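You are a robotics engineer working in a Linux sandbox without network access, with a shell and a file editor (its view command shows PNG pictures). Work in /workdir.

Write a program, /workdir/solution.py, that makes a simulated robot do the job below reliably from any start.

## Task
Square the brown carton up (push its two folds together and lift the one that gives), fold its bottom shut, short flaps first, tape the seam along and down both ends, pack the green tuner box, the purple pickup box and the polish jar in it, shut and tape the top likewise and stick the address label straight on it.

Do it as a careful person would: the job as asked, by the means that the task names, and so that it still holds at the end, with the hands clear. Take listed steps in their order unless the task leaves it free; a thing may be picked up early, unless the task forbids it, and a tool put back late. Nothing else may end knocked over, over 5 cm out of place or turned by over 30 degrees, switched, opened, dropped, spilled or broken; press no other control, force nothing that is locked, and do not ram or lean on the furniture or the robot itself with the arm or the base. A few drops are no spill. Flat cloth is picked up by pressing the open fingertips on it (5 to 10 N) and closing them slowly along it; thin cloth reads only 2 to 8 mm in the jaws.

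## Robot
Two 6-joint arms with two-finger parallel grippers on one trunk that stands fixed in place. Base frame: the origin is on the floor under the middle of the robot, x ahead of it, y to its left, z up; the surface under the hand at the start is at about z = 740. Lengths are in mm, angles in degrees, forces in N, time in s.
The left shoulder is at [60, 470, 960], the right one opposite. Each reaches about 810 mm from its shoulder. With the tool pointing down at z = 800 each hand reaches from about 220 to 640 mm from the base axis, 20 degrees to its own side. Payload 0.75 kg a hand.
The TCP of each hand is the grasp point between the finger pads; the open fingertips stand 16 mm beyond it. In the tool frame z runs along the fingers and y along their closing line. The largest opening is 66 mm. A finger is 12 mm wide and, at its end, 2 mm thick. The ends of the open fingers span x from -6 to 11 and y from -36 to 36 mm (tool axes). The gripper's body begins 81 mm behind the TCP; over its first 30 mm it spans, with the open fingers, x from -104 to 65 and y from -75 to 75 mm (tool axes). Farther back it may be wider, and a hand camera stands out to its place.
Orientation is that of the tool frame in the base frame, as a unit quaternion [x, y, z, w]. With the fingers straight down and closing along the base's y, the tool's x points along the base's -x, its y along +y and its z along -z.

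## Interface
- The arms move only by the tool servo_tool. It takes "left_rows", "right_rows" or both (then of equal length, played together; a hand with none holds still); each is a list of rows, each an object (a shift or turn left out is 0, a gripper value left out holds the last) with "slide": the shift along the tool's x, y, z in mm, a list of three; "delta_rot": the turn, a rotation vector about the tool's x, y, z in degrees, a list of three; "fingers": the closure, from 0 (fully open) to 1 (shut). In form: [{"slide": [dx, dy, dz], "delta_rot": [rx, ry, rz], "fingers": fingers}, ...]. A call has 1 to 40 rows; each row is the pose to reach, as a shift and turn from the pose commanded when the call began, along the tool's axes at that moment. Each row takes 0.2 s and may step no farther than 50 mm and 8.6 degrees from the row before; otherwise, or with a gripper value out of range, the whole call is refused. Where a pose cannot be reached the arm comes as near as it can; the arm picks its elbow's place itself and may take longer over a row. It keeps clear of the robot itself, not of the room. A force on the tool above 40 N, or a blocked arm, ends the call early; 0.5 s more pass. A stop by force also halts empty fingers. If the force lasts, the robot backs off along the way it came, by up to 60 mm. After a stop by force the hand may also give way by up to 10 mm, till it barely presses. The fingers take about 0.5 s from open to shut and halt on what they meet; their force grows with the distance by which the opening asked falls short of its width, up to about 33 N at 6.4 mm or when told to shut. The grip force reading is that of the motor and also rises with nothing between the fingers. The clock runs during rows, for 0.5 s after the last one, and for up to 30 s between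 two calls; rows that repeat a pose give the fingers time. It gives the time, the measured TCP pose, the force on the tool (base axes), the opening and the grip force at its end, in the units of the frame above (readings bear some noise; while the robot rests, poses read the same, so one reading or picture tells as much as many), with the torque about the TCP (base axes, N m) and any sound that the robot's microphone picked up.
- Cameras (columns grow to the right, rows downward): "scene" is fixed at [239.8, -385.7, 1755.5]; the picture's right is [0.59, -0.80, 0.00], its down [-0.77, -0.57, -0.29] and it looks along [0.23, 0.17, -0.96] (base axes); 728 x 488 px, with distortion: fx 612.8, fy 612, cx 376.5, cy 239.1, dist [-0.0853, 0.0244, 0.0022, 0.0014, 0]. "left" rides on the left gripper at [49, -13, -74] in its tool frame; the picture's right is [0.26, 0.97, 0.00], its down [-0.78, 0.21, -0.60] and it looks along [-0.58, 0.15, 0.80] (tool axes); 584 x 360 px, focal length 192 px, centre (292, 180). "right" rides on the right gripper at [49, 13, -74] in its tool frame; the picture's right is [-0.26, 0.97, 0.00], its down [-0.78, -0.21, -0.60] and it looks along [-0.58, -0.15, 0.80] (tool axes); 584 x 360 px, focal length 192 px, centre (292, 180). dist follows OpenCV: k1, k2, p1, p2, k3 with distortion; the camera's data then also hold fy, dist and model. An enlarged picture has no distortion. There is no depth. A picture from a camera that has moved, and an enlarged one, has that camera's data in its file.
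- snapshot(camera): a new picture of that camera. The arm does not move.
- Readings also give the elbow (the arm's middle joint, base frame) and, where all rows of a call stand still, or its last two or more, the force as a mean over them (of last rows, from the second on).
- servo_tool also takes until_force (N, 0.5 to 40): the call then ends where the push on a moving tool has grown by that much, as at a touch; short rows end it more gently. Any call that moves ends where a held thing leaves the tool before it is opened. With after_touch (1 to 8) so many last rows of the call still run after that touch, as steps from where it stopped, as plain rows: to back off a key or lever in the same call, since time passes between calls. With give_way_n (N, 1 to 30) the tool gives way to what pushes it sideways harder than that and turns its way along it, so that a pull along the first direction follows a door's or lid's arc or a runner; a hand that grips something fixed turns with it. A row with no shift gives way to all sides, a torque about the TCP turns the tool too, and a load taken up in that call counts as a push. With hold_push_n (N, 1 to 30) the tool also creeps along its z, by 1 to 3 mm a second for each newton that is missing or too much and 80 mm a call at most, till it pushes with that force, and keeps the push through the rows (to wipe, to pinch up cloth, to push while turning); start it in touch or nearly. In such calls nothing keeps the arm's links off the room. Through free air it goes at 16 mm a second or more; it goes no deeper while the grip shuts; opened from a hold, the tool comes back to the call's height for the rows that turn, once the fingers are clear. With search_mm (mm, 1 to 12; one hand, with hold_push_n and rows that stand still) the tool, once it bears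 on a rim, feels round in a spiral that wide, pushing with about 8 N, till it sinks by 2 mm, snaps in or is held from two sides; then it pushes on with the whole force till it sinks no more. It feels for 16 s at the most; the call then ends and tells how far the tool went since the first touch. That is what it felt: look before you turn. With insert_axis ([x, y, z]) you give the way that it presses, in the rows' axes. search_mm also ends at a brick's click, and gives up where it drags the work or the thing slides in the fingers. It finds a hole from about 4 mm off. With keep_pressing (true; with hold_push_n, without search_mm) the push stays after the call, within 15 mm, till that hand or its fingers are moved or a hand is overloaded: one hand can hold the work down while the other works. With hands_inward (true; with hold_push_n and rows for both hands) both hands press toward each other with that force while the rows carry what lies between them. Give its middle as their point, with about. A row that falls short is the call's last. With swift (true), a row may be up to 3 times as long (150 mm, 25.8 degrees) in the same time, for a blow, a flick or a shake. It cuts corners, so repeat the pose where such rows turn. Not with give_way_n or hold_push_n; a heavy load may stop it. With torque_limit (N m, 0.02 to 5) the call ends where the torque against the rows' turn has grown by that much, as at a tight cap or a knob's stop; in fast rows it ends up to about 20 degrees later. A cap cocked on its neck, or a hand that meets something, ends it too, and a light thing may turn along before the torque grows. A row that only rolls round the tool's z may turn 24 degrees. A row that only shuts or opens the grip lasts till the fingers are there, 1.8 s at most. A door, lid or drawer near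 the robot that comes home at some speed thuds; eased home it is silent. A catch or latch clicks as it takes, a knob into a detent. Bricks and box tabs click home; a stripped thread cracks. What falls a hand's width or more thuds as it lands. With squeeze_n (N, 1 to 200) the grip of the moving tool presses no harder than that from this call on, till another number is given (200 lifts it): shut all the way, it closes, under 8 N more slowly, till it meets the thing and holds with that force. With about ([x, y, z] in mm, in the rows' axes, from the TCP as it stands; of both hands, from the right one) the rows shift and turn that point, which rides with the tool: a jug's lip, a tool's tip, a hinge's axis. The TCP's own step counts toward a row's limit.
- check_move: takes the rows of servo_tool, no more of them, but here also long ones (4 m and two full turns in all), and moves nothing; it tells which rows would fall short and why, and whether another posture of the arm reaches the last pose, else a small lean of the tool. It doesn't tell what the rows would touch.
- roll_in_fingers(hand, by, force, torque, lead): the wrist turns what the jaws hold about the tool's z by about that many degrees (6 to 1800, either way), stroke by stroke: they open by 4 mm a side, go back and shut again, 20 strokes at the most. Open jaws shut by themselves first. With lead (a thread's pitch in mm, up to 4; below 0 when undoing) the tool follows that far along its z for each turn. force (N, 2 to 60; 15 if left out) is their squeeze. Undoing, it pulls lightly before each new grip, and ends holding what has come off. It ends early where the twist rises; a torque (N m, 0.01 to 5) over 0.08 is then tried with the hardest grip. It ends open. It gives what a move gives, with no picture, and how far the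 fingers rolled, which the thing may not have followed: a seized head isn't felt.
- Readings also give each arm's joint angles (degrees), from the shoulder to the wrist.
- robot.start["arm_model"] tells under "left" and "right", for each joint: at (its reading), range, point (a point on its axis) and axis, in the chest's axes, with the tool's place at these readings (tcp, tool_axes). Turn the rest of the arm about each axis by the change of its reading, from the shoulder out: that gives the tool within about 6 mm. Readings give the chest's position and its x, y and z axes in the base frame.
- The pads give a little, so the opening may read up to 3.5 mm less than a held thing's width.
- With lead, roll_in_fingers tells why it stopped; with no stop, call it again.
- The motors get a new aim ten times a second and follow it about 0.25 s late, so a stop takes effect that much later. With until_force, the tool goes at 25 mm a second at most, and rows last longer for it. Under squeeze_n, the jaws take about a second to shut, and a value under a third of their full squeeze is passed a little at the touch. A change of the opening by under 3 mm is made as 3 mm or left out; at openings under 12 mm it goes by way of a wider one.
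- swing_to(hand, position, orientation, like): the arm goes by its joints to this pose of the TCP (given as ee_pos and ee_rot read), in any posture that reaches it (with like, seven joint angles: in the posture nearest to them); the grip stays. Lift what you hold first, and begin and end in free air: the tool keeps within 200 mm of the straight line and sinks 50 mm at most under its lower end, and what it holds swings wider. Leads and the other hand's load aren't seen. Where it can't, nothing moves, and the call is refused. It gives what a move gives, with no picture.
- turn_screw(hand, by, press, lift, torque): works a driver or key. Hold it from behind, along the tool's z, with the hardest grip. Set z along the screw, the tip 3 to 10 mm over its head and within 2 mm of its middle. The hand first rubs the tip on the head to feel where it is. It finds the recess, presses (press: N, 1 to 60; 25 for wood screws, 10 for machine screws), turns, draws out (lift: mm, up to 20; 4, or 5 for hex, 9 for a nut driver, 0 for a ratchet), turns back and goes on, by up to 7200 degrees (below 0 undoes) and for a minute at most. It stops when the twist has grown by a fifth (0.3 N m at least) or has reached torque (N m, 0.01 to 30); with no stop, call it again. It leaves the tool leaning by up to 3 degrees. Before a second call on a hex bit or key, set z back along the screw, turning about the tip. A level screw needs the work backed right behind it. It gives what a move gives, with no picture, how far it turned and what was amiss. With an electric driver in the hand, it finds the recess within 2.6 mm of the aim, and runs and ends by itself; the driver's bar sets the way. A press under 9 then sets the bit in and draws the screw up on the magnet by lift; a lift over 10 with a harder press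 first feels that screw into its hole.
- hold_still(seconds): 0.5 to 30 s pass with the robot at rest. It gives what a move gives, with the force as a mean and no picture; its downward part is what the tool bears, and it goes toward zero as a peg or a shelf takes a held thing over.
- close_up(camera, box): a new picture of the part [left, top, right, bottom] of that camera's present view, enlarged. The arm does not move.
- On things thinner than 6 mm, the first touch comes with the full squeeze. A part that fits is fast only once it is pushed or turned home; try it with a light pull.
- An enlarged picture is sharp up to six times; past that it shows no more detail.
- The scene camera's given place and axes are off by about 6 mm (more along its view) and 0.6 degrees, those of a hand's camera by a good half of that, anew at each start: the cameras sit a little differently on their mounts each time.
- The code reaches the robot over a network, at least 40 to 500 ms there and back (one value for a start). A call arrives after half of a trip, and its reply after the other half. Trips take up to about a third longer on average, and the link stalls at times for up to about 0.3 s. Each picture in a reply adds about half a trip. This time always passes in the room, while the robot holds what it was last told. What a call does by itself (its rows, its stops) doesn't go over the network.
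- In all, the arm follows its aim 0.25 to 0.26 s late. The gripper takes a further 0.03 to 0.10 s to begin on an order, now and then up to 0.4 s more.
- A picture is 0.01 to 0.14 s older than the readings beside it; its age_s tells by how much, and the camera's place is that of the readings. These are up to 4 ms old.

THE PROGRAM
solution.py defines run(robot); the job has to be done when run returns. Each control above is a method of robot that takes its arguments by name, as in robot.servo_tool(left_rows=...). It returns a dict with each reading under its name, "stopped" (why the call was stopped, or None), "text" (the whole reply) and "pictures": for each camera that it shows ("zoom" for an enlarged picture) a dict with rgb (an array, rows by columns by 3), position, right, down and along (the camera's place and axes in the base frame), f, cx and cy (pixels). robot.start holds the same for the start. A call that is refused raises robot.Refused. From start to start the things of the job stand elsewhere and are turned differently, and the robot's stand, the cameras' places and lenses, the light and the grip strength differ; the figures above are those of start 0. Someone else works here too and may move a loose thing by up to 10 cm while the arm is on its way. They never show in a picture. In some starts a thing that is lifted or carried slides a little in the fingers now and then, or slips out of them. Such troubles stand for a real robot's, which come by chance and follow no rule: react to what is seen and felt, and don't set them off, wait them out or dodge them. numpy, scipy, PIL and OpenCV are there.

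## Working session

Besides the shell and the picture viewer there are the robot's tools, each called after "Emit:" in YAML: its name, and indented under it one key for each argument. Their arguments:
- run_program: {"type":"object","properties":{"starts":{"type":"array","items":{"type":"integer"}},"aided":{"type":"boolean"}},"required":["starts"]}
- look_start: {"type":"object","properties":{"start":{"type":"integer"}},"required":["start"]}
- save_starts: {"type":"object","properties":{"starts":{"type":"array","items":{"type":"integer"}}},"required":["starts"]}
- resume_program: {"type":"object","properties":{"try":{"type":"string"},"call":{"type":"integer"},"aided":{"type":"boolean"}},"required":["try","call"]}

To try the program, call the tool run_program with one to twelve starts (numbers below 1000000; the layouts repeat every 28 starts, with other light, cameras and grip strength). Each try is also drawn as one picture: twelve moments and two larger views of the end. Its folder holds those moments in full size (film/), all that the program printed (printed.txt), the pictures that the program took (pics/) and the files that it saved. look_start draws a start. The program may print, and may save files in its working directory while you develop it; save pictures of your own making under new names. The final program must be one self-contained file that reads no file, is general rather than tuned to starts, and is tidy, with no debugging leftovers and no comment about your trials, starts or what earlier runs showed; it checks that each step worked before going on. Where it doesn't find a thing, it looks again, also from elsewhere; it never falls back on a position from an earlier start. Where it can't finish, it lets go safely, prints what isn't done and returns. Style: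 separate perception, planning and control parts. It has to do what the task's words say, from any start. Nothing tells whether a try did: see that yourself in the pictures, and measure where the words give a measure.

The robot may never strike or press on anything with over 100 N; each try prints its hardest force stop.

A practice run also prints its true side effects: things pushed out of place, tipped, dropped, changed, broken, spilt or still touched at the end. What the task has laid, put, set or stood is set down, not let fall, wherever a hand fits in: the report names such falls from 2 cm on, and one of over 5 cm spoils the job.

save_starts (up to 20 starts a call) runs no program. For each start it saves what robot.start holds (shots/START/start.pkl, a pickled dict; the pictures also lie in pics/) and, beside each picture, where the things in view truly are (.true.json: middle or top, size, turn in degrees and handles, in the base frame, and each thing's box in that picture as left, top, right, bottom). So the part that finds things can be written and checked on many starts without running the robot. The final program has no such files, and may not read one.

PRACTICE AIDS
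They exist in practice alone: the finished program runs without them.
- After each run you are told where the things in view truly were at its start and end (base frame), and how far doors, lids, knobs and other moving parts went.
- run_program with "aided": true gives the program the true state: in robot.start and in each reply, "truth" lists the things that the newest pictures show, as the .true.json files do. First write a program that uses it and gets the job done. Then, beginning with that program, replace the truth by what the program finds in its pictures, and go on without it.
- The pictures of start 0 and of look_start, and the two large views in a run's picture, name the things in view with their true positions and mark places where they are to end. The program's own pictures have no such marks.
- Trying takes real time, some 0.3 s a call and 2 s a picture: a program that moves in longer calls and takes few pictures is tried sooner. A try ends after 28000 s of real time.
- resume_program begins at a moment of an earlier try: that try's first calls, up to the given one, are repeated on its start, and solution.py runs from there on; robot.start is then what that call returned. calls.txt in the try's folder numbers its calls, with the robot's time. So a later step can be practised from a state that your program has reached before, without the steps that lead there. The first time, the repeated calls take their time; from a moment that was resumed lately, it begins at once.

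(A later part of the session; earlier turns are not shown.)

```bash
cd /workdir; sed -n 260,394p dev/job.py
```

```text
                return
        raise Trouble('the carton would not open')

    def stand_up(self):
        """Takes the squared carton by a short flap and stands it up, its bottom on top."""
        rig = self.rig
        for _ in range(TRIES):
            hand, (spot, grasp) = 'right', plan_tipping(self.carton.base, self.blocks('carton'))
            W = place(*spot)
            print('plan',spot,grasp)
            path = tipping_path(self.carton.base, W, grasp)
            self.travel(hand, shifted(path[0], 90 * Z), 0.3, path)
            if not self.see_carton():
                continue
            F, corner = self.carton.base, self.carton.values[3]
            lean = -(grasp[1] + 88.5) / np.tan(np.radians(corner)) * F[:3, 1]
            rig.move(hand, *(shifted(tipping_pose(F, W, 0, grasp, back), lean) for back in (42, 0)), mm=12)
            rig.grip(hand, 1)
            if self.holds(hand, CARD):
                rig.move(hand, tipping_pose(F, W, 0, grasp), mm=6)
                rig.play({hand: [tipping_pose(F, W, a, grasp) for a in np.arange(2.5, 91, 2.5)]}); show('up',hand)
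                self.things['carton'] = Carton((*spot[:2], spot[2] + 6, 82, 0, 0, 0, 0), Carton.BOTTOM_UP)
            rig.grip(hand, 0.3)
            rig.move(hand, *(path[:1] if self.carton.z == Carton.LYING else path[-2:]), mm=12)
            self.watch(hand)
            self.see_carton(others=[lying(blend(F, W, k), 80) for k in (0, 1)])
            if self.carton.z == Carton.BOTTOM_UP:
                return
        raise Trouble('the carton could not be stood up')

    def take_flap(self, hand, side, plan):
        """A hand pinches an upright flap; plan gives the grasp and poses that are to follow. Gives the grasp."""
        rig = self.rig

        def on_it(height):
            angle = self.carton.values[4 + SIDES.index(side)]
            return flap_pose(self.carton.hinge(side), grasp, angle, angle, height=height)

        for _ in range(TRIES):
            grasp, then = plan()
            self.travel(hand, on_it(135), 0.3, then)
            if not self.see_carton():
                continue
            rig.move(hand, on_it(105), on_it(62), mm=12)
            rig.grip(hand, 1)
            if self.holds(hand, CARD):
                self.busy.append(hand)
                return grasp
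            rig.grip(hand, 0.3)
            rig.move(hand, on_it(135))
        raise Trouble('the %s flap could not be taken' % side)

    def leave_flap(self, hand):
        self.rig.grip(hand, 0.3, push={hand: 0 * Z})
        self.rig.move(hand, shifted(self.rig.goal(hand), 75 * Z))
        self.busy.remove(hand)

    def take_short(self, side, spot=None, blocks=()):
        """The right hand takes a short flap, in such a way that it can fold it there or at the given spot; gives the grasp."""
        def plan():
            there, H = standing(spot, self.carton.z) if spot else self.carton, self.carton.hinge(side)
            grasp = best(SHORT_GRASPS, lambda g: short_fold_cost(there, side, g, self.blocks('carton') + list(blocks))
                         + strain('right', [flap_pose(H, g, 0, 0, height=135)]), 'fold a short flap', 8)
            return grasp, [flap_pose(there.hinge(side), grasp, a, a) for a in (0, 48)]

        self.watch('left')
        return self.take_flap('right', side, plan)

    def slide_standing(self, spot, grasp):
        """Slides the carton by its right flap."""
        H = standing(spot, self.carton.z).hinge('right')
        self.rig.move('right', flap_pose(self.carton.hinge('right'), grasp, 0, 0), flap_pose(H, grasp, 0, 0), mm=6, deg=2)
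        B = H @ inv(self.carton.hinge('right')) @ self.carton.base
        self.carton.values[:3] = *B[:2, 3], heading(B[:, 0])

    def pull_square(self, there, grasp):
        """The left hand takes the back flap and, against the right one, pulls the corners square."""
        path = back_flap_path(there, grasp)
        self.take_flap('left', 'back', lambda: (grasp, path))
        pull = 3 * there.frame[:3, 0] * (there.z == Carton.BOTTOM_UP)
        self.rig.both(path[0], self.rig.goal('right'), mm=5, deg=2, push={'left': pull, 'right': -pull}, loose=True)
        self.things['carton'] = there; show('square'); truth()

    def move_to_work(self):
        for _ in range(TRIES):
            spot = plan_work(self.carton.z, self.blocks('carton'), self.carton.values[:2])
            shift, turn = gap(self.carton.base, place(*spot))
            if shift < 10 and turn < 4:
                return
            self.slide_standing(spot, self.take_short('right', spot))
            self.leave_flap('right')
            if self.see_carton():
                return

    def turn_flap(self, hand, H, grasp, rows, **options):
        """Takes a hand on a flap through rows of flap angle, hand's turn, opening and height; with no opening it pinches."""
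        return self.rig.play({hand: [flap_pose(H, grasp, *row) for row in rows]},
                             {hand: [1.0 if row[2] <= CARD else 1 - row[2] / 66 for row in rows]}, loose=True, **options)

    def fold_right(self, grasp):
        """Bends the pinched right flap in, and pushes it on so far that it stays bent."""
        H = self.carton.hinge('right')
        self.turn_flap('right', H, grasp, [(a, a, CARD, 62) for a in np.linspace(0, 48, 9)] + fold_stages(48, SHORT_FOLD), push={'right': 0 * Z})
        show('short','right'); truth()
        self.rig.move('right', *(shifted(flap_pose(H, grasp, 90, 0, 56, 58), z * Z) for z in (0, 115)), mm=20)
        self.busy.remove('right')
        self.carton.values[6] = 50

    def press_down(self, hand, T, force, most):
        """Takes a hand down to a pose against the flaps' spring, pushing as hard as it takes."""
        rig, arm = self.rig, self.rig.arm[hand]
        rig.move(hand, T, mm=7, push=-force * Z, loose=True)
        while arm.lag[2] < -3.5 and force < most:
            force = min(force + 3, most)
            rig.move(hand, T, push=-force * Z, loose=True)
        show('press %.0f'%force,hand)
        return force

    def fold_left(self, grasp):
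        """The left hand's inner finger pushes the left flap in and down; gives the force that it takes."""
        rig = self.rig
        self.travel('left', shifted(left_push(self.carton.hinge('back'), grasp, -25), 55 * Z), 0, back_flap_path(self.carton, grasp)[1:])
        self.see_carton()
        H, angles = self.carton.hinge('back'), np.arange(-20, 97, 5.0)
        rig.move('left', left_push(H, grasp, -25), mm=15)
        forces = [np.interp(a, (20, 50, 75, 100), (0, 3, 8, 11)) * -Z - np.interp(a, (0, 15, 50, 80), (0, 1.5, 1.5, 0)) * H[:3, 0] for a in angles]
        rig.play({'left': [left_push(H, grasp, a) for a in angles]}, push={'left': forces})
        return self.press_down('left', lever_pose(H, grasp, 0), 11, 20)

    def fold_back(self, grasp, force):
        """The inner finger holds the left flap down while the outer one bends the back flap over it and presses that flat."""
        rig, H = self.rig, self.carton.hinge('back'); truth('low')
        rows = [(turn, 66) for turn in np.linspace(0, LEVERED, 11)[1:]] + [(LEVERED, opening) for opening in (58, 50, 43, 36)]
        rig.play({'left': [lever_pose(H, grasp, *row) for row in rows]}, {'left': [1 - row[1] / 66 for row in rows]},
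                 push={'left': -(force + 4) * Z}, loose=True); show('levered','left'); truth()
```

```bash
cd /workdir; sed -n 95,330p dev/plan.py
```

```text
        return total + 0.4 * (F is not here) + (min(squarings(F, blocks).values(), default=20) if total < 8 else 20)

    return best([here] + [place(x, y, turn) for x in range(335, 480, 20) for y in range(-280, -110, 20) for turn in (-10, 0, 10, 20)],
                cost, 'find room for the carton', 12)


def tipped(F, W, angle):
    """The frame in the middle of the carton, turned as the lying one's base, while it is tipped up from F and taken to W."""
    share = min(1.0, angle / 60)
    share *= share * (3 - 2 * share)
    a, late = np.radians(angle), np.radians(max(angle, 60))
    ahead = share * (88.5 * np.sin(late) - 136.5 * np.cos(late) - 88.5)
    height = 136.5 * np.sin(a) + 88.5 * np.cos(a) + 2 * np.sin(2 * a) + min(2, angle / 3)
    return blend(F, W, share) @ pose((ahead, 0, height), ry(angle))


def tipping_pose(F, W, angle, grasp, back=0.0, turn=0.0):
    """A hand on a short bottom flap; grasp gives its side, the offset along it, the fingers' slope and their roll."""
    side, offset, slope, roll = grasp
    return tipped(F, W, angle) @ pose((-108 - back, side * (LENGTH + CARD) / 2, offset), level(0, slope + turn, roll))


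def tipping_path(F, W, grasp):
    return ([tipping_pose(F, W, 0, grasp, 50)] + [tipping_pose(F, W, a, grasp) for a in range(0, 91, 10)]
            + [tipping_pose(F, W, 90, grasp, 25, -10), tipping_pose(F, W, 90, grasp, 52, -20)])


def standing(spot, z=Carton.BOTTOM_UP):
    return Carton((*spot, 90, 0, 0, 0, 0), z)


def plan_tipping(F, blocks):
    """Where the right hand stands the carton up, and by which grasp."""
    def cost(option):
        spot, grasp = option
        path = tipping_path(F, place(*spot), grasp)
        return (shortfall(max(ease('right', path, 0), ease('right', path, 1)), 20, 3) + shortfall(clearance(path, blocks + [TOP], 46), 20, 5)
                + shortfall(room[spot], 40, 20) + abs(spot[1] + 150) / 500 + abs(spot[2] - 45) / 200)

    room = {spot: room_for(standing(spot), blocks) for spot in ((390, -170, 40), (390, -230, 40), (390, -230, 20), (360, -230, 40), (350, -230, 20))}
    grasps = [(side, offset, slope, 0) for side in (1, -1) for offset in (-20, 15, 50) for slope in (5, 12, 20, 28)]
    return best([(spot, grasp) for spot in room for grasp in grasps], cost, 'stand the carton up', 8)


def fingertip_pose(P, R, toward):
    """The tool pose that has at P that edge of the fingertips which meets first when they move in a direction."""
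    return pose(np.asarray(P, float) - R @ vec(5 + 6 * np.clip(4 * R[:, 0] @ toward, -1, 1), 0, 16), R)


def reaching(U, point, way, toward=-Z):
    """A hand with its fingertips at a point of the frame U; way gives the fingers' azimuth, their slope and their roll."""
    return U @ fingertip_pose(point, level(*way), toward)


def on_flap(H, angle, height, along=0.0):
    """A point on the outside of a flap that is folded in by this angle."""
    return apply(H @ pose(R=rot(X, -angle)), (along, -CARD / 2, height))


def flap_pose(H, grasp, angle, turn, opening=CARD, height=62.0):
    """A hand astride a flap, the outer fingertip on it; grasp gives the place along the hinge, the lean along it and the roll."""
    along, lean, roll = grasp
    turned = H[:3, :3] @ rot(X, -turn)
    return fingertip_pose(on_flap(H, angle, height, along) + opening / 2 * turned[:, 1],
                          turned @ rot(Y, lean) @ aim(-Z, Y) @ rz(roll), -turned[:, 2])


def fold_stages(pinched, end):
    """Rows of flap angle, hand's turn, opening and height that go on from a pinch: the jaws open, and one finger pushes."""
    first = [(pinched + 2, pinched, 0, 62), (pinched + 4, pinched - 2, 15, 61), (pinched + 6, pinched - 5, 25, 60)]
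    return first + [(a, np.interp(a, (pinched + 9, 88), (pinched - 9, 0)), np.interp(a - pinched, (9, 22), (35, 56)), 58)
                    for a in np.linspace(pinched + 9, end, 10)]


def flap_block(carton, side, angle=0.0, depth=80.0):
    """A long flap, with the room on its outer side to this depth."""
    return Block(carton.hinge(side) @ pose(R=rot(X, -angle)) @ pose((0, (CARD - depth) / 2, FLAP / 2)), (LENGTH - 3, depth, FLAP))


def short_fold_cost(carton, side, grasp, blocks):
    H = carton.hinge(side)
    path = [flap_pose(H, grasp, 0, 0, height=107)] + [flap_pose(H, grasp, a, a) for a in (0, 16, 32, 48)]
    path += [flap_pose(H, grasp, *row) for row in fold_stages(48, SHORT_FOLD)[3::2]]
    return (strain('right', path) + shortfall(clearance(path[3:], [flap_block(carton, s) for s in ('front', 'back')], 56), 10, 3)
            + shortfall(clearance(path, blocks, 30), 30, 10) + abs(grasp[1]) / 60)


SHORT_FOLD = 104.0
SHORT_GRASPS = [(along, lean, roll) for along in (-20, -10, 0, 10, 20) for lean in (-15, 0, 15) for roll in (0, 180)]
BACK_GRASPS = [(88, lean, 180) for lean in (45, 50)]
LEVERED = 46.0
FLATTENING = [(66, 40, 36, 38), (67, 32, 36, 38), (68, 24, 38, 38), (70, 16, 50, 38), (73, 9, 60, 38), (78, 3, 64, 39), (83, -3, 64, 39), (88, -8, 64, 40)]
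SURFACE = 5.75
HOLD_AT, FRONT_AT = 40.0, -10.0


def body_block(carton):
    return Block(carton.seam @ pose((0, 0, SURFACE - 54)), (247, 177, 108))


def lever_pose(H, grasp, turn, opening=66.0):
    """A hand astride the back flap, its inner fingertip on the left short flap."""
    return flap_pose(H @ pose((0, 60.5, -9)), grasp, 0, turn, -opening, 0)


def left_push(H, grasp, angle):
    """The inner fingertip on the outside of the left short flap, while the outer one passes outside the back flap."""
    radius, a = np.interp(angle, (0, 45, 65), (62, 42, 35)), np.radians(angle)
    aside = np.interp(angle, (60, 90), (-8, 0))
    return lever_pose(H @ pose((0, aside, radius * np.cos(a) + 6)), (122.5 - radius * np.sin(a), *grasp[1:]), 0)


def holding_pose(H, grasp, angle=90.0):
    """The left hand's fingertips on either side of the seam."""
    return flap_pose(H, (HOLD_AT, *grasp[1:]), angle, 0, 40, 67)


def back_flap_path(carton, grasp):
    """The outline of the left hand's way as it folds the back flap."""
    H = carton.hinge('back')
    return ([flap_pose(H, grasp, 0, 0)] + [left_push(H, grasp, a) for a in (-25, 100)] + [lever_pose(H, grasp, turn) for turn in (LEVERED / 2, LEVERED)]
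            + [flap_pose(H, grasp, *row) for row in FLATTENING[::3]] + [flap_pose(H, grasp, 90, 0, 0, 40), holding_pose(H, grasp)])


def back_flap_cost(carton, grasp, blocks):
    path = back_flap_path(carton, grasp)
    body = np.vstack([apply(T, BODY) for T in path[:-1]])
    return (strain('left', path) + shortfall(clearance(path, blocks + [TOP], 30), 25, 6) + (grasp[1] - 45) / 20
            + shortfall(min(b.distance(body).min() for b in (body_block(carton), flap_block(carton, 'front'))), 6, 0))


def pin_path(carton, pin):
    """The right hand's shut fingers push the right short flap down."""
    return [reaching(carton.seam, (*pin[:2], z), pin[2:]) for z in (110, 40, -5)]


def plan_pin(carton, blocks):
    flaps = [flap_block(carton, 'front')] + [flap_block(carton, 'back', a) for a in (0, 45, 90)]

    def cost(pin):
        path = pin_path(carton, pin)
        return (strain('right', path) + shortfall(clearance(line(path[0], path[2], 25), flaps, 0), 16, 3)
                + shortfall(clearance(path, blocks + [TOP], 0), 30, 10) + (-83 - pin[0]) / 40 + abs(pin[3] - 45) / 50)

    return best([(x, y, azimuth, down, roll) for x in (-83, -90) for y in (30, 40) for azimuth in (-20, -10, 0, 10)
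                 for down in (30, 36, 42) for roll in (0, 180)], cost, 'hold the short flap down', 8)


def front_push(carton, way, angle, at=None):
    """The right hand's shut fingers on the outside of the front flap; they slide toward its hinge as it folds."""
    H = carton.hinge('front')
    at = FRONT_AT if at is None else at
    return fingertip_pose(on_flap(H, angle, np.interp(angle, (0, 90), (72, 54)), -at), carton.seam[:3, :3] @ level(*way),
                          H[:3, :3] @ rot(X, -angle) @ Y)


def plan_front_push(carton, grasp, blocks):
    left = [b for T in back_flap_path(carton, grasp)[-2:] for b in arm_blocks('left', posture('left', T))[2:]]

    def cost(way):
        path = [front_push(carton, way, a) for a in (-20, 0, 30, 60, 90)]
        return (strain('right', [shifted(path[0], 60 * Z)] + path) + shortfall(clearance(path, left + blocks, 0), 25, 8)
                + shortfall(flap_block(carton, 'front', depth=CARD).distance(apply(path[1], BODY)).min(), 12, 3)
                + abs(way[0] + 60) / 100 + abs(way[1] - 60) / 50)

    return best([(azimuth, down, roll) for azimuth in (-90, -75, -60, -45) for down in (45, 52, 60) for roll in (0, 180)], cost, 'fold the front flap', 8)


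GUN_GRASP = pose((-80, -22.5, -3), ry(-29.5) @ np.diag([1.0, -1, -1]))

# The roller's way by the seam, in rows of x, z, the handle's lean, and the push along x and z.
TAPE_UP = [(-160, -60, -25, 0, 0), (-140, -60, -25, 0, 0), (-133, -52, -25, 0, 0), (-131, -28, -25, 5, 2), (-131, 0, -25, 5, 3),
           (-131, 14, -22, 4, 4), (-131, 26, -15, 3, 4), (-115, 26, -10, 3, 0), (-100, 19, -10, 3, -8), (-40, 16, -12, 3, -10)]
TAPE_ALONG = [(10, 16, -12, 3, -10), (60, 16, -12, 3, -10), (108, 16, -10, 3, -10), (122, 16, -4, 3, -8)]


def tape_off(slope):
    """The roller goes round the last edge and draws a tail out at this slope; then the handle leans back, so that the blade cuts."""
    def row(angle, length, lean, pull):
        c, s = np.cos(np.radians(angle)), np.sin(np.radians(angle))
        return 123.5 + length * c + 12 * s, SURFACE - length * s + 12 * c, lean, pull * c, -pull * s

    return ([row(slope / 2, 0, slope / 2 - 14, 3), row(slope, 4, slope - 24, 3), row(slope, 66, slope - 24, 3)],
            [row(slope, 68, slope - 36, 3), row(slope, 72, slope - 48, 3), row(slope, 80, slope - 56, 3)])


def gun_pose(U, x, z, lean, y=0.0):
    """The tool pose that has the gun's roller at a point by the seam, its handle leaning toward the left end."""
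    down = -(ry(lean) @ Z)
    R = np.column_stack([down, np.cross(Y, down), Y])
    return U @ pose(vec(x, y, z) - R @ ROLLER, R) @ GUN_GRASP


def gun_path(U, rows):
    return [gun_pose(U, *row[:3]) for row in rows]


def gun_strain(path):
    """With the gun's weight in the hand, the elbow has to stay well bent."""
    qs = follow('right', path, postures('right', path[0])[0]) if ease('right', path) > 0 else None
    return 99.0 if qs is None else strain('right', path) + shortfall(qs[:, 2].min(), 62, 45)


def tape_cost(carton, slope):
    return gun_strain(gun_path(carton.seam, TAPE_UP[::3] + TAPE_ALONG[1::2] + sum(tape_off(slope), []))) + (60 - slope) / 40


SLOPES = (30, 40, 50, 60)


def plan_steadying(carton, slope, blocks):
    """Where the left hand presses on the back flap while the gun goes by."""
    path = gun_path(carton.seam, TAPE_ALONG + sum(tape_off(slope), []))
    path = route(path[0], path[1:], 20, 10)
    gun = [Block(T @ inv(GUN_GRASP) @ pose(middle), size) for T in path for size, middle in (((108, 108, 58), (0, 0, 0)), ((70, 60, 58), (85, -46, 0)))]

    def cost(option):
        T = reaching(carton.seam, (option[0], -68, SURFACE), option[1:])
        return (strain('left', [shifted(T, 40 * Z), T]) + shortfall(clearance([T], gun, 0), 20, 8) + shortfall(clearance([T], blocks, 0), 25, 8)
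                + option[0] / 200 + (50 - option[2]) / 80)

    x, *way = best([(x, azimuth, down, roll) for x in (30, 55, 80) for azimuth in (130, 140, 150) for down in (30, 40, 50) for roll in (0,)],
                   cost, 'steady the carton')
    return (x, -68, SURFACE), way


def wipe_path(U, down):
    """The left hand's fingertips come down on the tape's loose tail and smooth it on to the end wall."""
    return [reaching(U, (x, 0, z), (180, down, 0), -X) for x, z in ((140, 55), (129, 16), (123, -4), (122, -25), (122, -66), (150, -66))]


def wipe_cost(carton, down, blocks):
    path = wipe_path(carton.seam, down)
    return strain('left', path) + shortfall(clearance(path, blocks + [TOP], 20), 20, 6) + abs(down - 25) / 50
```

```bash
cd /workdir; sed -n 150,355p dev/base.py; cat dev/geo.py
```

```text
    out = []
    for T in path:
        qs = postures(hand, T)
        if not qs:
            return None
        q = min(qs, key=lambda c: np.abs(c - q)[3:].sum())
        out.append(q)
    return np.array(out)


STIFFNESS = vec(2.5, 5.0, 4.0, 1.0, 1.5, 0.5)


def torques(hand, q, loads):
    """Joint torques in N m from forces, each given as (link, point in the link's frame, force)."""
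    frames, s = links(hand, q), SIDE[hand]
    upper, fore, wrist, tool = frames
    axes = np.array([-s * Z, upper[:3, 1], upper[:3, 1], -s * fore[:3, 2], wrist[:3, 1], -s * tool[:3, 2]])
    points = np.array([F[:3, 3] for F in (upper, upper, fore, wrist, wrist, tool)])
    total = np.zeros(6)
    for link, point, force in loads:
        n = (2, 4, 5, 6)[link]
        total[:n] += (axes * np.cross(apply(frames[link], point) - points, force)).sum(1)[:n] / 1000
    return total


WEIGHTS = [(0, (20, 0, 205), -7.75 * Z), (1, (0, 0, 186), -7.16 * Z), (2, (0, 0, 46), -1.13 * Z), (3, (-5, 0, -90), -5.89 * Z)]


def refined(hand, q, position):
    """Joint readings, made to agree with the finer reading of the hand's position."""
    p = forward(hand, q)[:3, 3]
    J = np.column_stack([(forward(hand, q + 0.1 * e)[:3, 3] - p) / 0.1 for e in np.eye(6)])
    return q + J.T @ np.linalg.solve(J @ J.T + np.eye(3), np.asarray(position, float) - p)


class Arm:
    """One arm: where it truly is, where it is wanted, and the order that makes up for offsets, sag and friction."""

    def __init__(self, hand):
        self.hand = hand
        self.offset = np.zeros(6)
        self.bias = np.zeros(6)
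        self.drag = np.zeros(6)
        self.push, self.point, self.load = np.zeros(3), vec(0, 0, 16), []
        self.read = self.want = self.sent = None
        self.in_step = False

    @property
    def q(self):
        return self.read + self.offset

    @property
    def at(self):
        return forward(self.hand, self.q)

    @property
    def goal(self):
        return forward(self.hand, self.want)

    @property
    def lag(self):
        return self.goal[:3, 3] - self.at[:3, 3]

    def stay(self):
        self.want, self.sent, self.drag, self.push = self.q, forward(self.hand, self.read), np.zeros(6), np.zeros(3)
        self.in_step = False

    def order(self, q, drag, push):
        weight = torques(self.hand, q, WEIGHTS)
        sag = vec(0, 0.17, -0.1, 0, 0, 0) - vec(0, 0.25, 0, 0.79, 1.0, 0) * weight
        friction = vec(0.2, 0.56 + 0.07 * abs(weight[1]), 0.4, 0.23, 0.24, 0.2)
        effort = torques(self.hand, q, [(3, self.point, push)] + self.load) / STIFFNESS
        return np.clip(q - self.offset + sag + effort + self.bias + drag * friction, LOW + 0.3, HIGH - 0.3)

    def orders(self, qs, pushes):
        want, drag, out = self.want, self.drag, []
        for q, push in zip(qs, pushes):
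            drag = np.clip(drag + (q - want) / 0.25, -1, 1)
            want = q
            out.append((want, drag, push, forward(self.hand, self.order(q, drag, push))))
        return out


class Rig:
    """The two arms, driven by true poses."""

    def __init__(self, robot):
        self.robot = robot
        self.arm = {h: Arm(h) for h in HANDS}
        self.take(robot.start)
        for arm in self.arm.values():
            arm.stay()

    def take(self, reply):
        self.reply = reply
        for h, arm in self.arm.items():
            arm.read = refined(h, np.delete(np.array(reply[h + '_joint angles'], float), 2), reply[h + '_ee_pos'])
            arm.force = np.array(reply.get(h + '_mean force', reply[h + '_force']), float)
            arm.width = reply[h + '_grip_width']
        return reply

    def goal(self, hand):
        return self.arm[hand].goal

    def at(self, hand):
        return self.arm[hand].at

    def play(self, paths, fingers=None, **options):
        """Takes the hands through their poses, one pose a row."""
        joints = {}
        for h, path in paths.items():
            qs = follow(h, path, self.arm[h].want)
            if qs is None or min(margin(q) for q in qs) < 0 or np.abs(np.diff(np.vstack([self.arm[h].want, qs]), axis=0)).max() > 90:
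                print('unreachable', h, None if qs is None else np.vstack([self.arm[h].want, qs]).round().astype(int))
                raise Trouble('the %s hand cannot reach' % h)
            joints[h] = list(qs)
        return self.drive(joints, fingers, **options)

    def drive(self, joints, fingers=None, push=None, loose=False, **options):
        """Plays joint angles; push gives the force that a hand is to exert at the end, or one for each row."""
        n, plan = max(len(qs) for qs in joints.values()), {}
        for h, qs in joints.items():
            arm = self.arm[h]
            forces = np.asarray((push or {}).get(h, arm.push), float)
            forces = np.linspace(arm.push, forces, n + 1)[1:] if forces.ndim == 1 else forces
            plan[h] = arm.orders(qs + qs[-1:] * (n - len(qs)), forces)
        steps, grips, last = [], [], {h: self.arm[h].sent for h in plan}
        for i in range(n):
            k = max(len(line(last[h], plan[h][i][3], 48.0, 8.3)) for h in plan)
            steps += [{h: (*plan[h][i][:3], blend(last[h], plan[h][i][3], (j + 1) / k)) for h in plan} for j in range(k)]
            grips += [{h: {'fingers': float(np.ravel(f)[min(i, np.size(f) - 1)])} for h, f in (fingers or {}).items()}] * k
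            last = {h: plan[h][i][3] for h in plan}
        first = 0
        while first < len(steps):
            part, rows = steps[first:first + 40], {}
            for h in plan:
                moves = [inv(self.arm[h].sent) @ step[h][3] for step in part]
                rows[h + '_rows'] = [{'slide': D[:3, 3].tolist(), 'delta_rot': rotvec(D[:3, :3]).tolist(), **grip.get(h, {})}
                                     for D, grip in zip(moves, grips[first:])]
            reply = self.take(self.robot.servo_tool(**rows, **options))
            stop = reply['stopped']
            row = re.search(r'row (\d+)', stop or '')
            done = min(int(row.group(1)), len(part)) if row else len(part)
            first += done
            for h in plan:
                arm = self.arm[h]
                arm.want, arm.drag, arm.push, arm.sent = part[done - 1][h]
                if stop and (len(plan) == 1 or h in stop or not row):
                    arm.stay()
            if stop and not (loose and 'left the tool' in stop):
                break
        return reply

    def move(self, hand, *targets, mm=30.0, deg=7.0, fingers=None, push=None, **options):
        path = route(self.goal(hand), targets, mm, deg)
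        return self.play({hand: path}, None if fingers is None else {hand: fingers}, push=None if push is None else {hand: push}, **options)

    def touch(self, hand, way, distance, give=4.0, step=3.0):
        """Steps on from free air till the hand stays behind by give; tells whether it met something."""
        arm, way = self.arm[hand], unit(way)
        least = np.inf
        for _ in range(int(np.ceil(distance / step))):
            self.move(hand, shifted(arm.goal, step * way))
            least = min(least, arm.lag @ way)
            if self.reply['stopped'] or arm.lag @ way > least + give:
                return True
        return False

    def both(self, L, R, mm=30.0, deg=7.0, fingers=None, **options):
        ends = {'left': L, 'right': R}
        n = max(len(line(self.goal(h), T, mm, deg)) for h, T in ends.items())
        return self.play({h: [blend(self.goal(h), T, (i + 1) / n) for i in range(n)] for h, T in ends.items()}, fingers, **options)

    def grip(self, hand, closure, rows=3, **options):
        return self.drive({hand: [self.arm[hand].want] * rows}, {hand: closure}, **options)

    def swing(self, hand, q):
        arm = self.arm[hand]
        drag = np.clip((q - arm.q) / 0.25, -1, 1)
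        order = arm.order(q, drag, np.zeros(3))
        T = forward(hand, order)
        reply = self.take(self.robot.swing_to(hand=hand, position=T[:3, 3].tolist(), like=np.insert(order, 2, 0.0).tolist(),
                                              orientation=Rotation.from_matrix(T[:3, :3]).as_quat().tolist()))
        arm.want, arm.drag, arm.push, arm.sent, arm.in_step = q, drag, np.zeros(3), T, True
        if reply['stopped']:
            arm.stay()
        return reply

    def trim(self, hand):
        """In free air: takes what the arm still lags, as under a load, into its later orders."""
        arm = self.arm[hand]
        arm.bias = np.clip(arm.bias + arm.want - arm.q, -6, 6)


def route(A, targets, mm=30.0, deg=7.0):
    path = []
    for B in targets:
        path += line(A, B, mm, deg)
        A = B
    return path


def tip_pose(P, R):
    """The tool pose that has the fingertips' middle at P."""
    return pose(np.asarray(P, float) - 16.0 * R[:, 2], R)
def clearance(path, blocks, opening=66.0):
    points = hand_points(opening)
    points = np.vstack([apply(T, points) for T in path])
    return min([999.0] + [float(b.distance(points).min()) for b in blocks])


def ease(hand, path, flip=0):
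    """How far, in degrees, an arm stays from its limits, its own body and a straight wrist along a path; below 0: out of reach."""
    first = postures(hand, path[0])
    qs = follow(hand, path, first[flip]) if first else None
    if qs is None or min(margin(q) for q in qs) < 0.5:
        return -99.0
    points = np.vstack([apply(T, hand_points()) for T in path])
    own = np.hypot(points[:, 0] - 60, points[:, 1] - 470 * SIDE[hand]).min() - 95
    step = np.abs(np.diff(qs, axis=0)).max() if len(qs) > 1 else 0
    return min(min(margin(q) for q in qs), (qs[:, 2].min() - 18), 160 - qs[:, 2].max(), np.abs(qs[:, 4]).min() - 4,
               PLATFORM.distance(points).min() - 8, own, 60 - step)


def carton_block(U, height=89.0):
    """The standing carton, from the frame on its upper hinges, with the flaps that high over them."""
    tall = U[2, 3] + height - TABLE
    return Block(U @ pose((0, 0, height - tall / 2)), (250, 180, tall))


def way_round(hand, qa, qb, blocks, room=25.0, held=None):
    """Joint angles that take an arm from qa to qb clear of the obstacles."""
    points = hand_points() if held is None else np.vstack([hand_points(), held])
    blocks = blocks + [TOP, PLATFORM, POST, column(hand)]

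    def free(q):
        _, fore, _, tool = links(hand, q)
        P = np.vstack([apply(tool, points), apply(fore, FOREARM)])
        return np.array([b.distance(P).min() for b in blocks]), tool[:3, 3]

    (ca, pa), (cb, pb) = free(qa), free(qb)

    def steps(a, b):
        n = int(np.ceil(np.max(np.abs(b - a) / (3, 3, 4, 6, 6, 6)))) + 1
        return np.linspace(a, b, n + 1)[1:]

    def passable(a, b):
        qs = steps(a, b)
        for q in qs[np.argsort(np.arange(len(qs)) % 4, kind='stable')]:
            c, p = free(q)
            need = np.minimum(room, np.minimum(ca + 0.15 * np.linalg.norm(p - pa), cb + 0.15 * np.linalg.norm(p - pb)) - 3)
            if (c < need).any():
                return False
        return True

    def length(qs):
        return np.linalg.norm(np.diff(qs, axis=0) * (1, 1, 1, 0.6, 0.6, 0.4), axis=1).sum()

    if passable(qa, qb):
        return list(steps(qa, qb))
    rng = np.random.default_rng(0)
    low, high = vec(-25, -45, 20, -150, 8, -172), vec(115, 68, 150, 150, 122, 172)
    for spread in (0.5, 1.0, 1.6):
        near = [[q] + [v for v in (np.clip(q + spread * rng.normal((0, -14, 0, 0, -8, 0), (16, 14, 14, 14, 22, 14)), low, high)
                                   for _ in range(30)) if passable(q, v)] for q in (qa, qb)]
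        for way in sorted(([qa, a, b, qb] for a in near[0] for b in near[1]), key=length)[:150]:
            if passable(way[1], way[2]):
                return [q for a, b in zip(way, way[1:]) if a is not b for q in steps(a, b)]
    raise Trouble('the %s arm finds no way round' % hand)


def looking(hand, target, azimuth, down, distance, roll=0.0):
    """The pose in which a hand's camera sees a target beyond the fingertips, along the given direction."""
    R = level(azimuth, down, roll) @ ry(9)
    return pose(np.asarray(target, float) - distance * direction(azimuth, down) - R @ vec(49, -13 * SIDE[hand], -74), R)


def bearing(hand, point):
    return heading(np.asarray(point)[:2] - (60, 470 * SIDE[hand]))


def shortfall(value, enough, least):
    """0 where a margin is enough, 1 where it is the least that will do, and steeply more below that."""
    return (max(enough - value, 0) / (enough - least)) ** 2


def strain(hand, path):
    return shortfall(ease(hand, path), 20, 3)


def best(options, cost, what, limit=4.0):
    """The option of the least cost, which has to be under the limit."""
    value, option = min(((cost(o), o) for o in options), key=lambda pair: pair[0], default=(np.inf, None))
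    if value > limit:
        raise Trouble('no way to %s' % what)
    return option
```

```bash
cd /workdir; ls runs | tail -8; ls runs/057_start47; cat dev/dbg.py; cat mk.py lg.sh dev/mv.py dev/t9.py
```

```text
056_start47
056_start6
057_start32
057_start44
057_start47
057_start5
058_start32
059_start32
calls.txt
film
film.png
log.txt
moves.pkl
notes.txt
pics
printed.txt
solution.py
states.pkl
import pickle, time, sys, builtins, base64, traceback
np.set_printoptions(precision=1, suppress=True, linewidth=200)
_log=open('log.txt','w')
def print(*a,**k):
    builtins.print(*a,**k,file=_log); _log.flush()
def I(v): return ','.join('%d'%round(x) for x in v)
BY_START={}; RESUME=None; STAGES=[]; TRUTH={}; JOB=None; VERBOSE=False
_notes=open('notes.txt','w')
_states=open('states.pkl','wb')
STOPS_SEEN=[]
class Proxy:
    def __init__(s,robot): s._r=robot; s.start=robot.start; s.n=0
    def __getattr__(s,k):
        f=getattr(s._r,k)
        def g(*a,**kw):
            r=f(*a,**kw); s.n+=1
            t=r.get('truth',[]); t=t if isinstance(t,list) else t.get('things',[])
            for x in t: TRUTH[x['name'].replace('brown carton ','').replace(' flap','')]=dict(x,n=s.n)
            if r.get('stopped'):
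                print('   !%d %s'%(s.n,r['stopped'][:80]))
                if 'force' in r['stopped']:
                    STOPS_SEEN.append(s.n)
                    if len([n for n in STOPS_SEEN if n>s.n-12])==2: raise Trouble('dev: force stops')
            for l in r['text'].split('\n'):
                if l.startswith('heard'): (l.replace('rip','').strip(', ')!='heard:') and print('   ',s.n,l[:60])
                elif k in('servo_tool','swing_to') and l.strip() and not l.startswith(('left','right','t:','chest','stop')): _notes.write('%d %s\n'%(s.n,l)); _notes.flush()
            return r
        return g
def truth(tag='',fresh=True,cam='scene'):
    n0=JOB.rig.robot.n-6
    if fresh: JOB.rig.robot.snapshot(camera=cam)
    T={k:t for k,t in TRUTH.items() if t['n']>n0}; g=lambda n: '%d'%T[n]['now'] if n in T else '-'; o=[]
    if 'brown carton' in T: t=T['brown carton']; o.append('C %s y%s t%s'%(I(t['centre']),t.get('yaw'),t.get('tilt')))
    o.append('wall '+(g('right wall') if 'right wall' in T else g('left wall')))
    for e in ('bottom','top'):
        v=[g('%s %s'%(k,e)) for k in ('left','right','front','back')]
        if any(x not in '-0' for x in v): o.append(e[0].upper()+'lrfb '+','.join(v))
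    print('     ~',tag,'; '.join(o))
def show(tag='',*hands):
    rig=JOB.rig; r=rig.reply; s='[%s] #%d t=%.0f'%(tag,rig.robot.n,r['t'])
    for h in hands or HANDS:
        A=rig.arm[h]
        s+=' | %s %s lag %s F %s w %.0f'%(h[0].upper(),I(apply(A.at,(0,0,16))),I(A.lag),I(A.force),A.width)+(' q '+I(A.q) if margin(A.q)<15 or A.q[2]<45 else '')
    print(s)
def zoom(P,half,cam='scene'):
    v=JOB.sight.view(cam); u=v.project(np.asarray(P,float)); T=v.pose(); h=max(30,half*v.f[0]/max(30,(P-T[:3,3])@T[:3,2])); H,W=v.rgb.shape[:2]; h=min(h,H/2); w=h*W/H
    x,y=np.clip(u[0],w,W-w),np.clip(u[1],h,H-h); JOB.rig.robot.close_up(camera=cam,box=[int(x-w),int(y-h),int(x+w),int(y+h)])
TRUE={'tape gun':'red tape gun','flat carton':'brown carton'}
def err(t):
    x=TRUTH.get(TRUE.get(t.name,t.name))
    if x is None or t.values is None: return '?'
    p=np.array(x['centre'][:2],float); y=x['yaw']+(90 if t.name in('flat carton','label feeder') else 0)
    if t.name=='tape gun': p=p+(rz(y)@vec(36,8,0))[:2]
    return I([*(t.values[:2]-p),0 if 'jar' in t.name else wrapped(t.values[2]-y,180)])
_locate=locate
def locate(views,thing,middle,reach):
    ok=_locate(views,thing,middle,reach)
    if not ok or VERBOSE: print('   locate #%d'%JOB.rig.robot.n,thing.name,ok,err(thing))
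    return ok
def dump(name):
    j=JOB; d={k:v for k,v in j.__dict__.items() if k not in('rig','sight','things')}
    import io
    st=dict(name=name,n=j.rig.robot.n,arms={h:a.__dict__ for h,a in j.rig.arm.items()},optics=j.sight.optics.__dict__,things={k:(t.values,t.z) for k,t in j.things.items()},job=freeze(d),truth=TRUTH)
    pickle.dump(st,_states); _states.flush()
def freeze(x):
    if isinstance(x,dict): return {k:freeze(v) for k,v in x.items()}
    if isinstance(x,list): return [freeze(v) for v in x]
    if type(x).__name__ in('Block','Carton'): return ('obj',type(x).__name__,x.__dict__)
    return x
def thaw(x):
    if isinstance(x,dict): return {k:thaw(v) for k,v in x.items()}
    if isinstance(x,list): return [thaw(v) for v in x]
    if isinstance(x,tuple) and len(x)==3 and isinstance(x[0],str) and x[0]=='obj':
        o=object.__new__(globals()[x[1]]); o.__dict__.update(x[2]); return o
    return x
def restore(robot,st):
    global JOB
    JOB=j=Job(Proxy(robot))
    if st:
        for h in HANDS: j.rig.arm[h].__dict__.update(st['arms'][h])
        j.sight.optics.__dict__.update(st['optics']); j.__dict__.update(thaw(st['job'])); TRUTH.update(st['truth']); j.rig.robot.n=st['n']
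        for k,(v,z) in st['things'].items(): j.things[k].values,j.things[k].z=v,z
    return j
def run(robot):
    j=restore(robot,pickle.loads(base64.b64decode(RESUME)) if RESUME else None)
    for name in BY_START.get(tuple(robot.start['left_ee_pos']),STAGES):
        t=time.process_time()
        try: (globals()[name](j) if name.startswith('x_') else getattr(j,name)())
        except Exception as e:
            print('FAILED',name,'#%d'%j.rig.robot.n,repr(e),' < '.join('%s:%d'%(f.name,f.lineno) for f in traceback.extract_tb(e.__traceback__)[::-1][:5])); truth('end'); show('end')
            builtins.print('FAILED',name,repr(e))
            if type(robot).__name__=='Mock': raise
            return
        if name=='survey': print('  err',' '.join('%s %s'%(k[:5],err(t)) for k,t in j.things.items() if 'carton' not in k),'carton',true_carton(),'|',j.rig.arm['left'].offset,j.rig.arm['right'].offset)
        truth('%s done #%d t=%.0f cpu %.0f:'%(name,j.rig.robot.n+1,j.rig.reply['t'],time.process_time()-t)); dump(name)
_moves=open('moves.pkl','wb'); _drive=Rig.drive
def _d(self,joints,*a,**k):
    r=_drive(self,joints,*a,**k)
    for h in joints:
        A=self.arm[h]
        if not r['stopped']: pickle.dump(dict(h=h,want=A.want,drag=A.drag,q=A.q,read=A.read,cmd=A.order(A.want,A.drag,A.push),push=A.push,F=A.force,w=A.width,n=self.robot.n,step=joints[h][-1]-joints[h][-2] if len(joints[h])>1 else 0*A.want),_moves); _moves.flush()
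    return r
Rig.drive=_d

def true_carton():
    t=TRUTH.get('brown carton'); c=JOB.carton
    if t is None or t['n']<JOB.rig.robot.n-4: return '?'
    p=np.array(t['centre'],float); yaw=t['yaw']+90
    w=TRUTH.get('right wall') or TRUTH.get('left wall'); a=w['now']
    if c.z!=Carton.LYING: p=p+rz(yaw)@vec(88.5*np.sin(np.radians(a)),-85*np.cos(np.radians(a)),0)*(1 if c.z==Carton.BOTTOM_UP else -1)
    return I([*(c.values[:2]-p[:2]),wrapped(c.values[2]-yaw,180),c.values[3]-a])
_fit_carton=fit_carton; LAST=[]
def fit_carton(*a,**k):
    r=_fit_carton(*a,**k); LAST.append('%.2f'%r[1]); return r
_see=Job.see_carton
def see(self,*a,**k):
    LAST.clear()
    try: return _see(self,*a,**k)
    finally: print('   see #%d'%self.rig.robot.n,*LAST,I(self.carton.values),'err',true_carton())
Job.see_carton=see

TRIES=3
def show_gun(U):
    rig=JOB.rig; A=rig.arm['right']; g=inv(U)@A.at@inv(GUN_GRASP)
    print('  gun #%d %s phi %.0f lag %s F %s w %.0f'%(rig.robot.n,I(apply(g,ROLLER)),np.degrees(np.arctan2(-g[0,0],-g[2,0])),I(A.lag@U[:3,:3]),I(A.force@U[:3,:3]),A.width))

def x_label(j):
    global SLOPES_L,label_place,plan_label
    SLOPES_L=(47,); c=j.carton; p=apply(c.base,(0,-20,0)); fake=standing((p[0],p[1],51),TABLE+7.5-SURFACE-47); _p=plan_label; _l=label_place
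    label_place=lambda c,s:_l(fake,s); plan_label=lambda f,c,b:_p(f,fake,b); j.label()
def x_label2(j):
    global PINCHES
    PINCHES=((10,-35),); x_label(j)
#!/usr/bin/env python3
"""mk.py stage,stage,... [extra files] [@try_start:stage] [-v] -> solution.py"""
import sys,glob,pickle,base64
files='base shape eye find geo plan job dbg'.split(); res=None; tail=''
for a in sys.argv[2:]:
    if a.startswith('@'): res=a[1:].split(':')
    elif '=' in a:
        n,st=a.split('='); tail+='BY_START[%r]=%r\n'%(tuple(pickle.load(open('/workdir/shots/%s/start.pkl'%n,'rb'))['left_ee_pos']),st.split(','))
    elif a=='-v': tail+='VERBOSE=True\n'
    else: files.append(a)
src='\n\n'.join(open('/workdir/dev/'+a+'.py').read() for a in files)+'\nSTAGES=%r\n'%sys.argv[1].split(',')+tail
if res:
    t,s=res[0].split('_'); d='/workdir/runs/%03d_start%s'%(int(t),s); best=None
    with open(d+'/states.pkl','rb') as f:
        try:
            while True:
                st=pickle.load(f)
                if st['name']==res[1]: best=st
        except EOFError: pass
    print('resume',d,'state n',best['n'],'first call',open(d+'/calls.txt').readline().strip())
    src+='RESUME=%r\n'%base64.b64encode(pickle.dumps(best))
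open('/workdir/solution.py','w').write(src)
compile(src,'solution.py','exec')
#!/bin/bash
# lg.sh [run number] [width]: logs of the last run
n=${1:-$(ls /workdir/runs | tail -1 | cut -c1-3)}
for d in /workdir/runs/${n}_*; do echo "== $(basename $d)"; cut -c1-${2:-200} $d/log.txt; grep -v -E '^$|^FAILED' $d/printed.txt | tail -3 | cut -c1-200; done
import sys,pickle
exec(open('/workdir/dev/base.py').read())
d,a,b=sys.argv[1],int(sys.argv[2]),int(sys.argv[3]); U=pose((float(sys.argv[4]),float(sys.argv[5]),float(sys.argv[7])),rz(float(sys.argv[6])+90))
I=lambda v:','.join('%d'%round(x) for x in v)
f=open('/workdir/runs/%s/moves.pkl'%d,'rb')
try:
    while True:
        m=pickle.load(f)
        if a<=m['n']<=b and m['h'][0] in (sys.argv[8:] or ['lr'])[0]:
            W,A=inv(U)@forward(m['h'],m['want']),inv(U)@forward(m['h'],m['q'])
            print(m['n'],m['h'][0],'tip',I(apply(A,(0,0,16))),'lag',I(apply(W,(0,0,16))-apply(A,(0,0,16))),'rot',I(rotvec(W[:3,:3]@A[:3,:3].T)),'ff',I(m['push']@U[:3,:3]),'F',I(m['F']@U[:3,:3]),'w %.0f'%m['w'])
except EOFError: pass
import os,sys; os.chdir('/workdir/tmp')
exec(open('/workdir/solution.py').read())
from builtins import print
np.set_printoptions(precision=0,suppress=True)
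LAY=pickle.load(open('layouts.pkl','rb'))
def blocks_of(L):
    T=things_of_the_job(); out=[]
    for k in ('tape gun','label feeder','leaflet'): T[k].values=np.array(LAY[L][k],float); out+=T[k].blocks
    return out
def tr(f,*a):
    try: return f(*a)
    except Trouble as e: return 'NO '+str(e)
exec(sys.argv[1])
```

```bash
cd /workdir; grep -n -A14 -E "def (fold_left|fold_back|lever_pose|left_push)\b" runs/057_start47/solution.py | cut -c1-220 | head -80; tail -25 runs/057_start47/log.txt | cut -c1-200; tail -22 runs/059_start32/log.txt | cut -c1-200; sed -n 1,94p dev/plan.py | grep -n -A28 "def plan_work" ; grep -n -A26 "def plan_work" dev/plan.py
```

```text
1217:def lever_pose(H, grasp, turn):
1218-    """A hand astride the foot of a long flap, its inner fingertip on the short flap."""
1219-    return flap_pose(H @ pose((0, 14, -9)), grasp, 0, turn, -16, 0)
1220-
1221-
1222-def holding_pose(H, grasp, angle=90.0):
1223-    """The left hand's fingertips on either side of the seam."""
1224-    return flap_pose(H, (HOLD_AT, *grasp[1:]), angle, 0, 40, 67)
1225-
1226-
1227-def back_flap_path(carton, grasp):
1228-    """The outline of the left hand's way as it folds the back flap."""
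1229-    H = carton.hinge('back')
1230-    return ([flap_pose(H, grasp, 0, 0, height=105), lever_pose(H, grasp, 0), lever_pose(H, grasp, 24)]
1231-            + [flap_pose(H, grasp, a, a, height=h) for a, h in ((PINCH_FOLD, 3), (20, 62), (PINCH_FOLD, 62))]
--
1872:    def fold_back(self, grasp):
1873-        """The left hand pushes the left short flap down, bends the back flap over it, takes that higher up and presses it flat."""
1874-        rig, H = self.rig, self.carton.hinge('back')
1875-        rig.move('left', *(flap_pose(H, grasp, 0, 0, height=h) for h in (105, 45)), mm=15)
1876-        self.turn_flap('left', H, grasp, [(0, 0, 16, 42)] * 2)
1877-        self.press_down('left', lever_pose(H, grasp, 0), 11, 20); truth('low')
1878-        rig.play({'left': [lever_pose(H, grasp, a) for a in (6, 12, 18, 24)]}, loose=True); show('24','left'); truth()
1879-        self.turn_flap('left', H, grasp, [(a, a, CARD, 3) for a in (24, 24, *np.linspace(24, PINCH_FOLD, 7))], push={'left': -6 * Z}); show('56','left'); truth()
1880-        self.turn_flap('left', H, grasp, [(a, a, CARD, 3) for a in np.linspace(PINCH_FOLD, 22, 6)] + [(20, 20, 18, 3)] * 2, push={'left': 0 * Z})
1881-        self.turn_flap('left', H, grasp, [(18, 20, 18, h) for h in np.linspace(10, 62, 7)]); show('slid up','left'); truth()
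1882-        self.turn_flap('left', H, grasp, [(a, a, CARD, 62) for a in (22, 22, *np.linspace(22, PINCH_FOLD, 7))]); show('56 high','left'); truth()
1883-        self.turn_flap('left', H, grasp, fold_stages(PINCH_FOLD, 88), push={'left': -9 * Z}); show('88','left'); truth()
1884-        self.press_down('left', flap_pose(H, grasp, 90, -9, 56, 57), 12, 16)
1885-        self.turn_flap('left', H, grasp, [(90, -9, opening, 57) for opening in (46, 36, 26, 16)] + [(90, -4, 0, 56), (90, 0, 0, 56)])
1886-        self.press_down('left', flap_pose(H, grasp, 90, 0, 0, 56), 18, 22); truth('back')
plan 30 (55, -68, 5.75) [130, 40, 0]
[gun] #222 t=460 | R 431,-639,858 lag 0,-2,4 F 0,0,-12 w 22
   gun err 4,-3,0
   !224 stopped in row 1 (right hand): the force on the tool passed its limit at 40 N (the readings are from after the
   !225 stopped in row 4 (right hand): the force on the tool passed its limit at 40 N (the readings are from after the
  gun #225 -151,3,-87 phi -28 lag 0,0,0 F 18,4,-5 w 22
   !226 stopped in row 3 (right hand): the force on the tool passed its limit at 40 N (the readings are from after the
  gun #226 -131,5,-89 phi -32 lag 0,0,0 F 17,4,-5 w 22
[steady] #229 t=477 | L 384,-187,1017 lag -10,-1,-80 F 7,-14,19 w 0 q 61,46,42,16,38,-22
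   !230 stopped in row 3 (right hand): the force on the tool passed its limit at 40 N (the readings are from after the
  gun #230 -114,16,-124 phi -30 lag 0,0,0 F 11,3,-4 w 22
     ~  C 348,-346,876 y-25.0 t90; wall 88; Blrfb 66,63,1,2; Tlrfb 0,8,-,-1
   !232 stopped in row 9 (right hand): the arm was blocked; the commanded pose is now the measured one
  gun #232 34,11,-3 phi 6 lag 0,0,0 F 2,1,-7 w 27
   !235 stopped in row 4 (right hand): the force on the tool passed its limit at 40 N (the readings are from after the
  gun #235 39,9,3 phi 12 lag 0,0,0 F 0,3,-5 w 26
   !236 stopped in row 4 (right hand): the arm was blocked; the commanded pose is now the measured one
  gun #236 65,1,0 phi 12 lag 0,0,0 F -6,1,-3 w 32
   !237 stopped in row 4 (right hand): the arm was blocked; the commanded pose is now the measured one
  gun #237 70,-8,-2 phi 11 lag 0,0,0 F -8,-3,-5 w 32
     ~  C 272,-253,917 y4.0 t94; wall 85; Blrfb 66,63,-5,-4; Tlrfb -,8,1,-1
     ~ tape done #250 t=509 cpu 1: C 401,-210,909 y35.0 t91; wall 87; Blrfb 65,63,0,-3; Tlrfb -,8,1,-
FAILED wipe_tail #250 Trouble('no way to reach the tail') best:1020 < wipe_tail:2002 < run:2201
     ~ end C 401,-210,909 y35.0 t91; wall 87; Blrfb 65,63,0,-3; Tlrfb -,8,1,-
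[end] #251 t=509 | L 353,-177,1165 lag 21,-13,-175 F 4,-6,-1 w 0 q 62,38,34,15,44,-17 | R 406,-650,850 lag 1,-1,3 F 0,2,-7 w 53
     ~ slid C 352,-239,877 y-29.0 t90; wall 74; Blrfb 0,0,1,-1; Tlrfb -,0,3,0
   see #159 0.86 417,-184,60,74,-1,2,0,-3 err 4,-9,-1,0
[square] #162 t=285 | L 445,-42,996 lag 2,0,1 F 10,-15,1 w 2 | R 540,-234,989 lag 0,0,0 F -4,-1,1 w 2
     ~  C 372,-213,877 y-45.0 t90; wall 89; Blrfb 0,0,1,0; Tlrfb -1,0,3,1
[short] #164 t=290 | R 481,-172,920 lag 0,0,-6 F 2,3,9 w 56
     ~  C 370,-210,877 y-45.0 t90; wall 88; Blrfb 0,98,1,0; Tlrfb -1,0,3,1
[press 11] #169 t=301 | R 475,-243,921 lag 1,3,-2 F 8,-1,18 w 0
   see #175 0.88 437,-153,44,87,1,1,100,0 err 5,-9,-1,0
[press 17] #180 t=316 | L 425,-48,909 lag 2,-7,17 F 9,-9,16 w 66
     ~ low C 366,-203,876 y-45.0 t90; wall 87; Blrfb 128,101,0,0; Tlrfb -1,0,5,0
[levered] #182 t=320 | L 417,-60,943 lag -9,-13,-6 F -3,21,25 w 36
     ~  C 366,-204,876 y-45.0 t90; wall 87; Blrfb 102,101,0,44; Tlrfb -1,0,5,0
[88] #184 t=322 | L 405,-72,954 lag -10,-14,-12 F 4,2,19 w 65
     ~  C 366,-212,876 y-43.0 t90; wall 87; Blrfb 102,101,0,43; Tlrfb -1,0,8,0
[press 21] #188 t=324 | L 404,-72,955 lag -9,-14,-13 F 5,-2,25 w 65
   !189 stopped in row 7 (left hand): the force on the tool passed its limit at 40 N (th
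[press 23] #191 t=329 | L 414,-63,951 lag 3,-3,-14 F 5,-2,24 w 3
     ~ back C 356,-237,875 y-40.0 t90; wall 87; Blrfb 68,97,0,3; Tlrfb -1,0,10,-
   !197 stopped in row 21 (right hand): the force on the tool passed its limit at 53 N (
FAILED close_flaps #197 Trouble('dev: force stops') g:2181 < drive:290 < _d:2256 < play:267 < fold_front:1931
     ~ end C 353,-240,876 y-41.0 t90; wall 89; Blrfb 68,60,4,1; Tlrfb -1,0,6,-9
[end] #198 t=339 | L 410,-66,951 lag 6,0,-13 F 4,-4,21 w 3 | R 362,-239,1010 lag -5,-6,-22 F 7,1,31 w 0
334:def plan_work(z, blocks, near):
335-    """The place where both hands can fold and tape the standing carton."""
336-    def cost(spot):
337-        carton = standing(spot, z)
338-        total = shortfall(room_for(carton, blocks), 40, 12) + shortfall(spot[0], 410, 380) + np.hypot(*np.subtract(spot[:2], near)) / 600
339-        for part in (lambda: min(back_flap_cost(carton, grasp, blocks) for grasp in BACK_GRASPS), lambda: min(tape_cost(carton, s) for s in SLOPES),
340-                     lambda: min(wipe_cost(carton, down, blocks) for down in WIPES)):
341-            total += part() if total < 12 else 0
342-        return total
343-
344-    spot = best([(x, y, turn) for x in (380, 400, 420, 440) for y in range(-220, -90, 20) for turn in (30, 37, 44, 51, 58)], cost, 'find room to work', 12)
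345-    print('plan work', spot, '%.1f' % cost(spot))
346-    return spot
347-
348-
349-BALANCE = pose((0, 0, 15))
350-
351-
352-def carrying(M, hand, slope, roll):
353-    """A hand's open fingertips on an end wall; M is the carton's balance point, with z toward its open top."""
354-    inward = -SIDE[hand] * X
355-    R = level(heading(inward), slope, roll)
356-    edge = 6 * np.clip(4 * R[:, 0] @ inward, -1, 1) * level(heading(inward), 0, roll)[:, 0]
357-    return M @ fingertip_pose(edge - 123.5 * inward, R, inward)
358-
359-
360-def turning_over(start, middle, end, sense):
```

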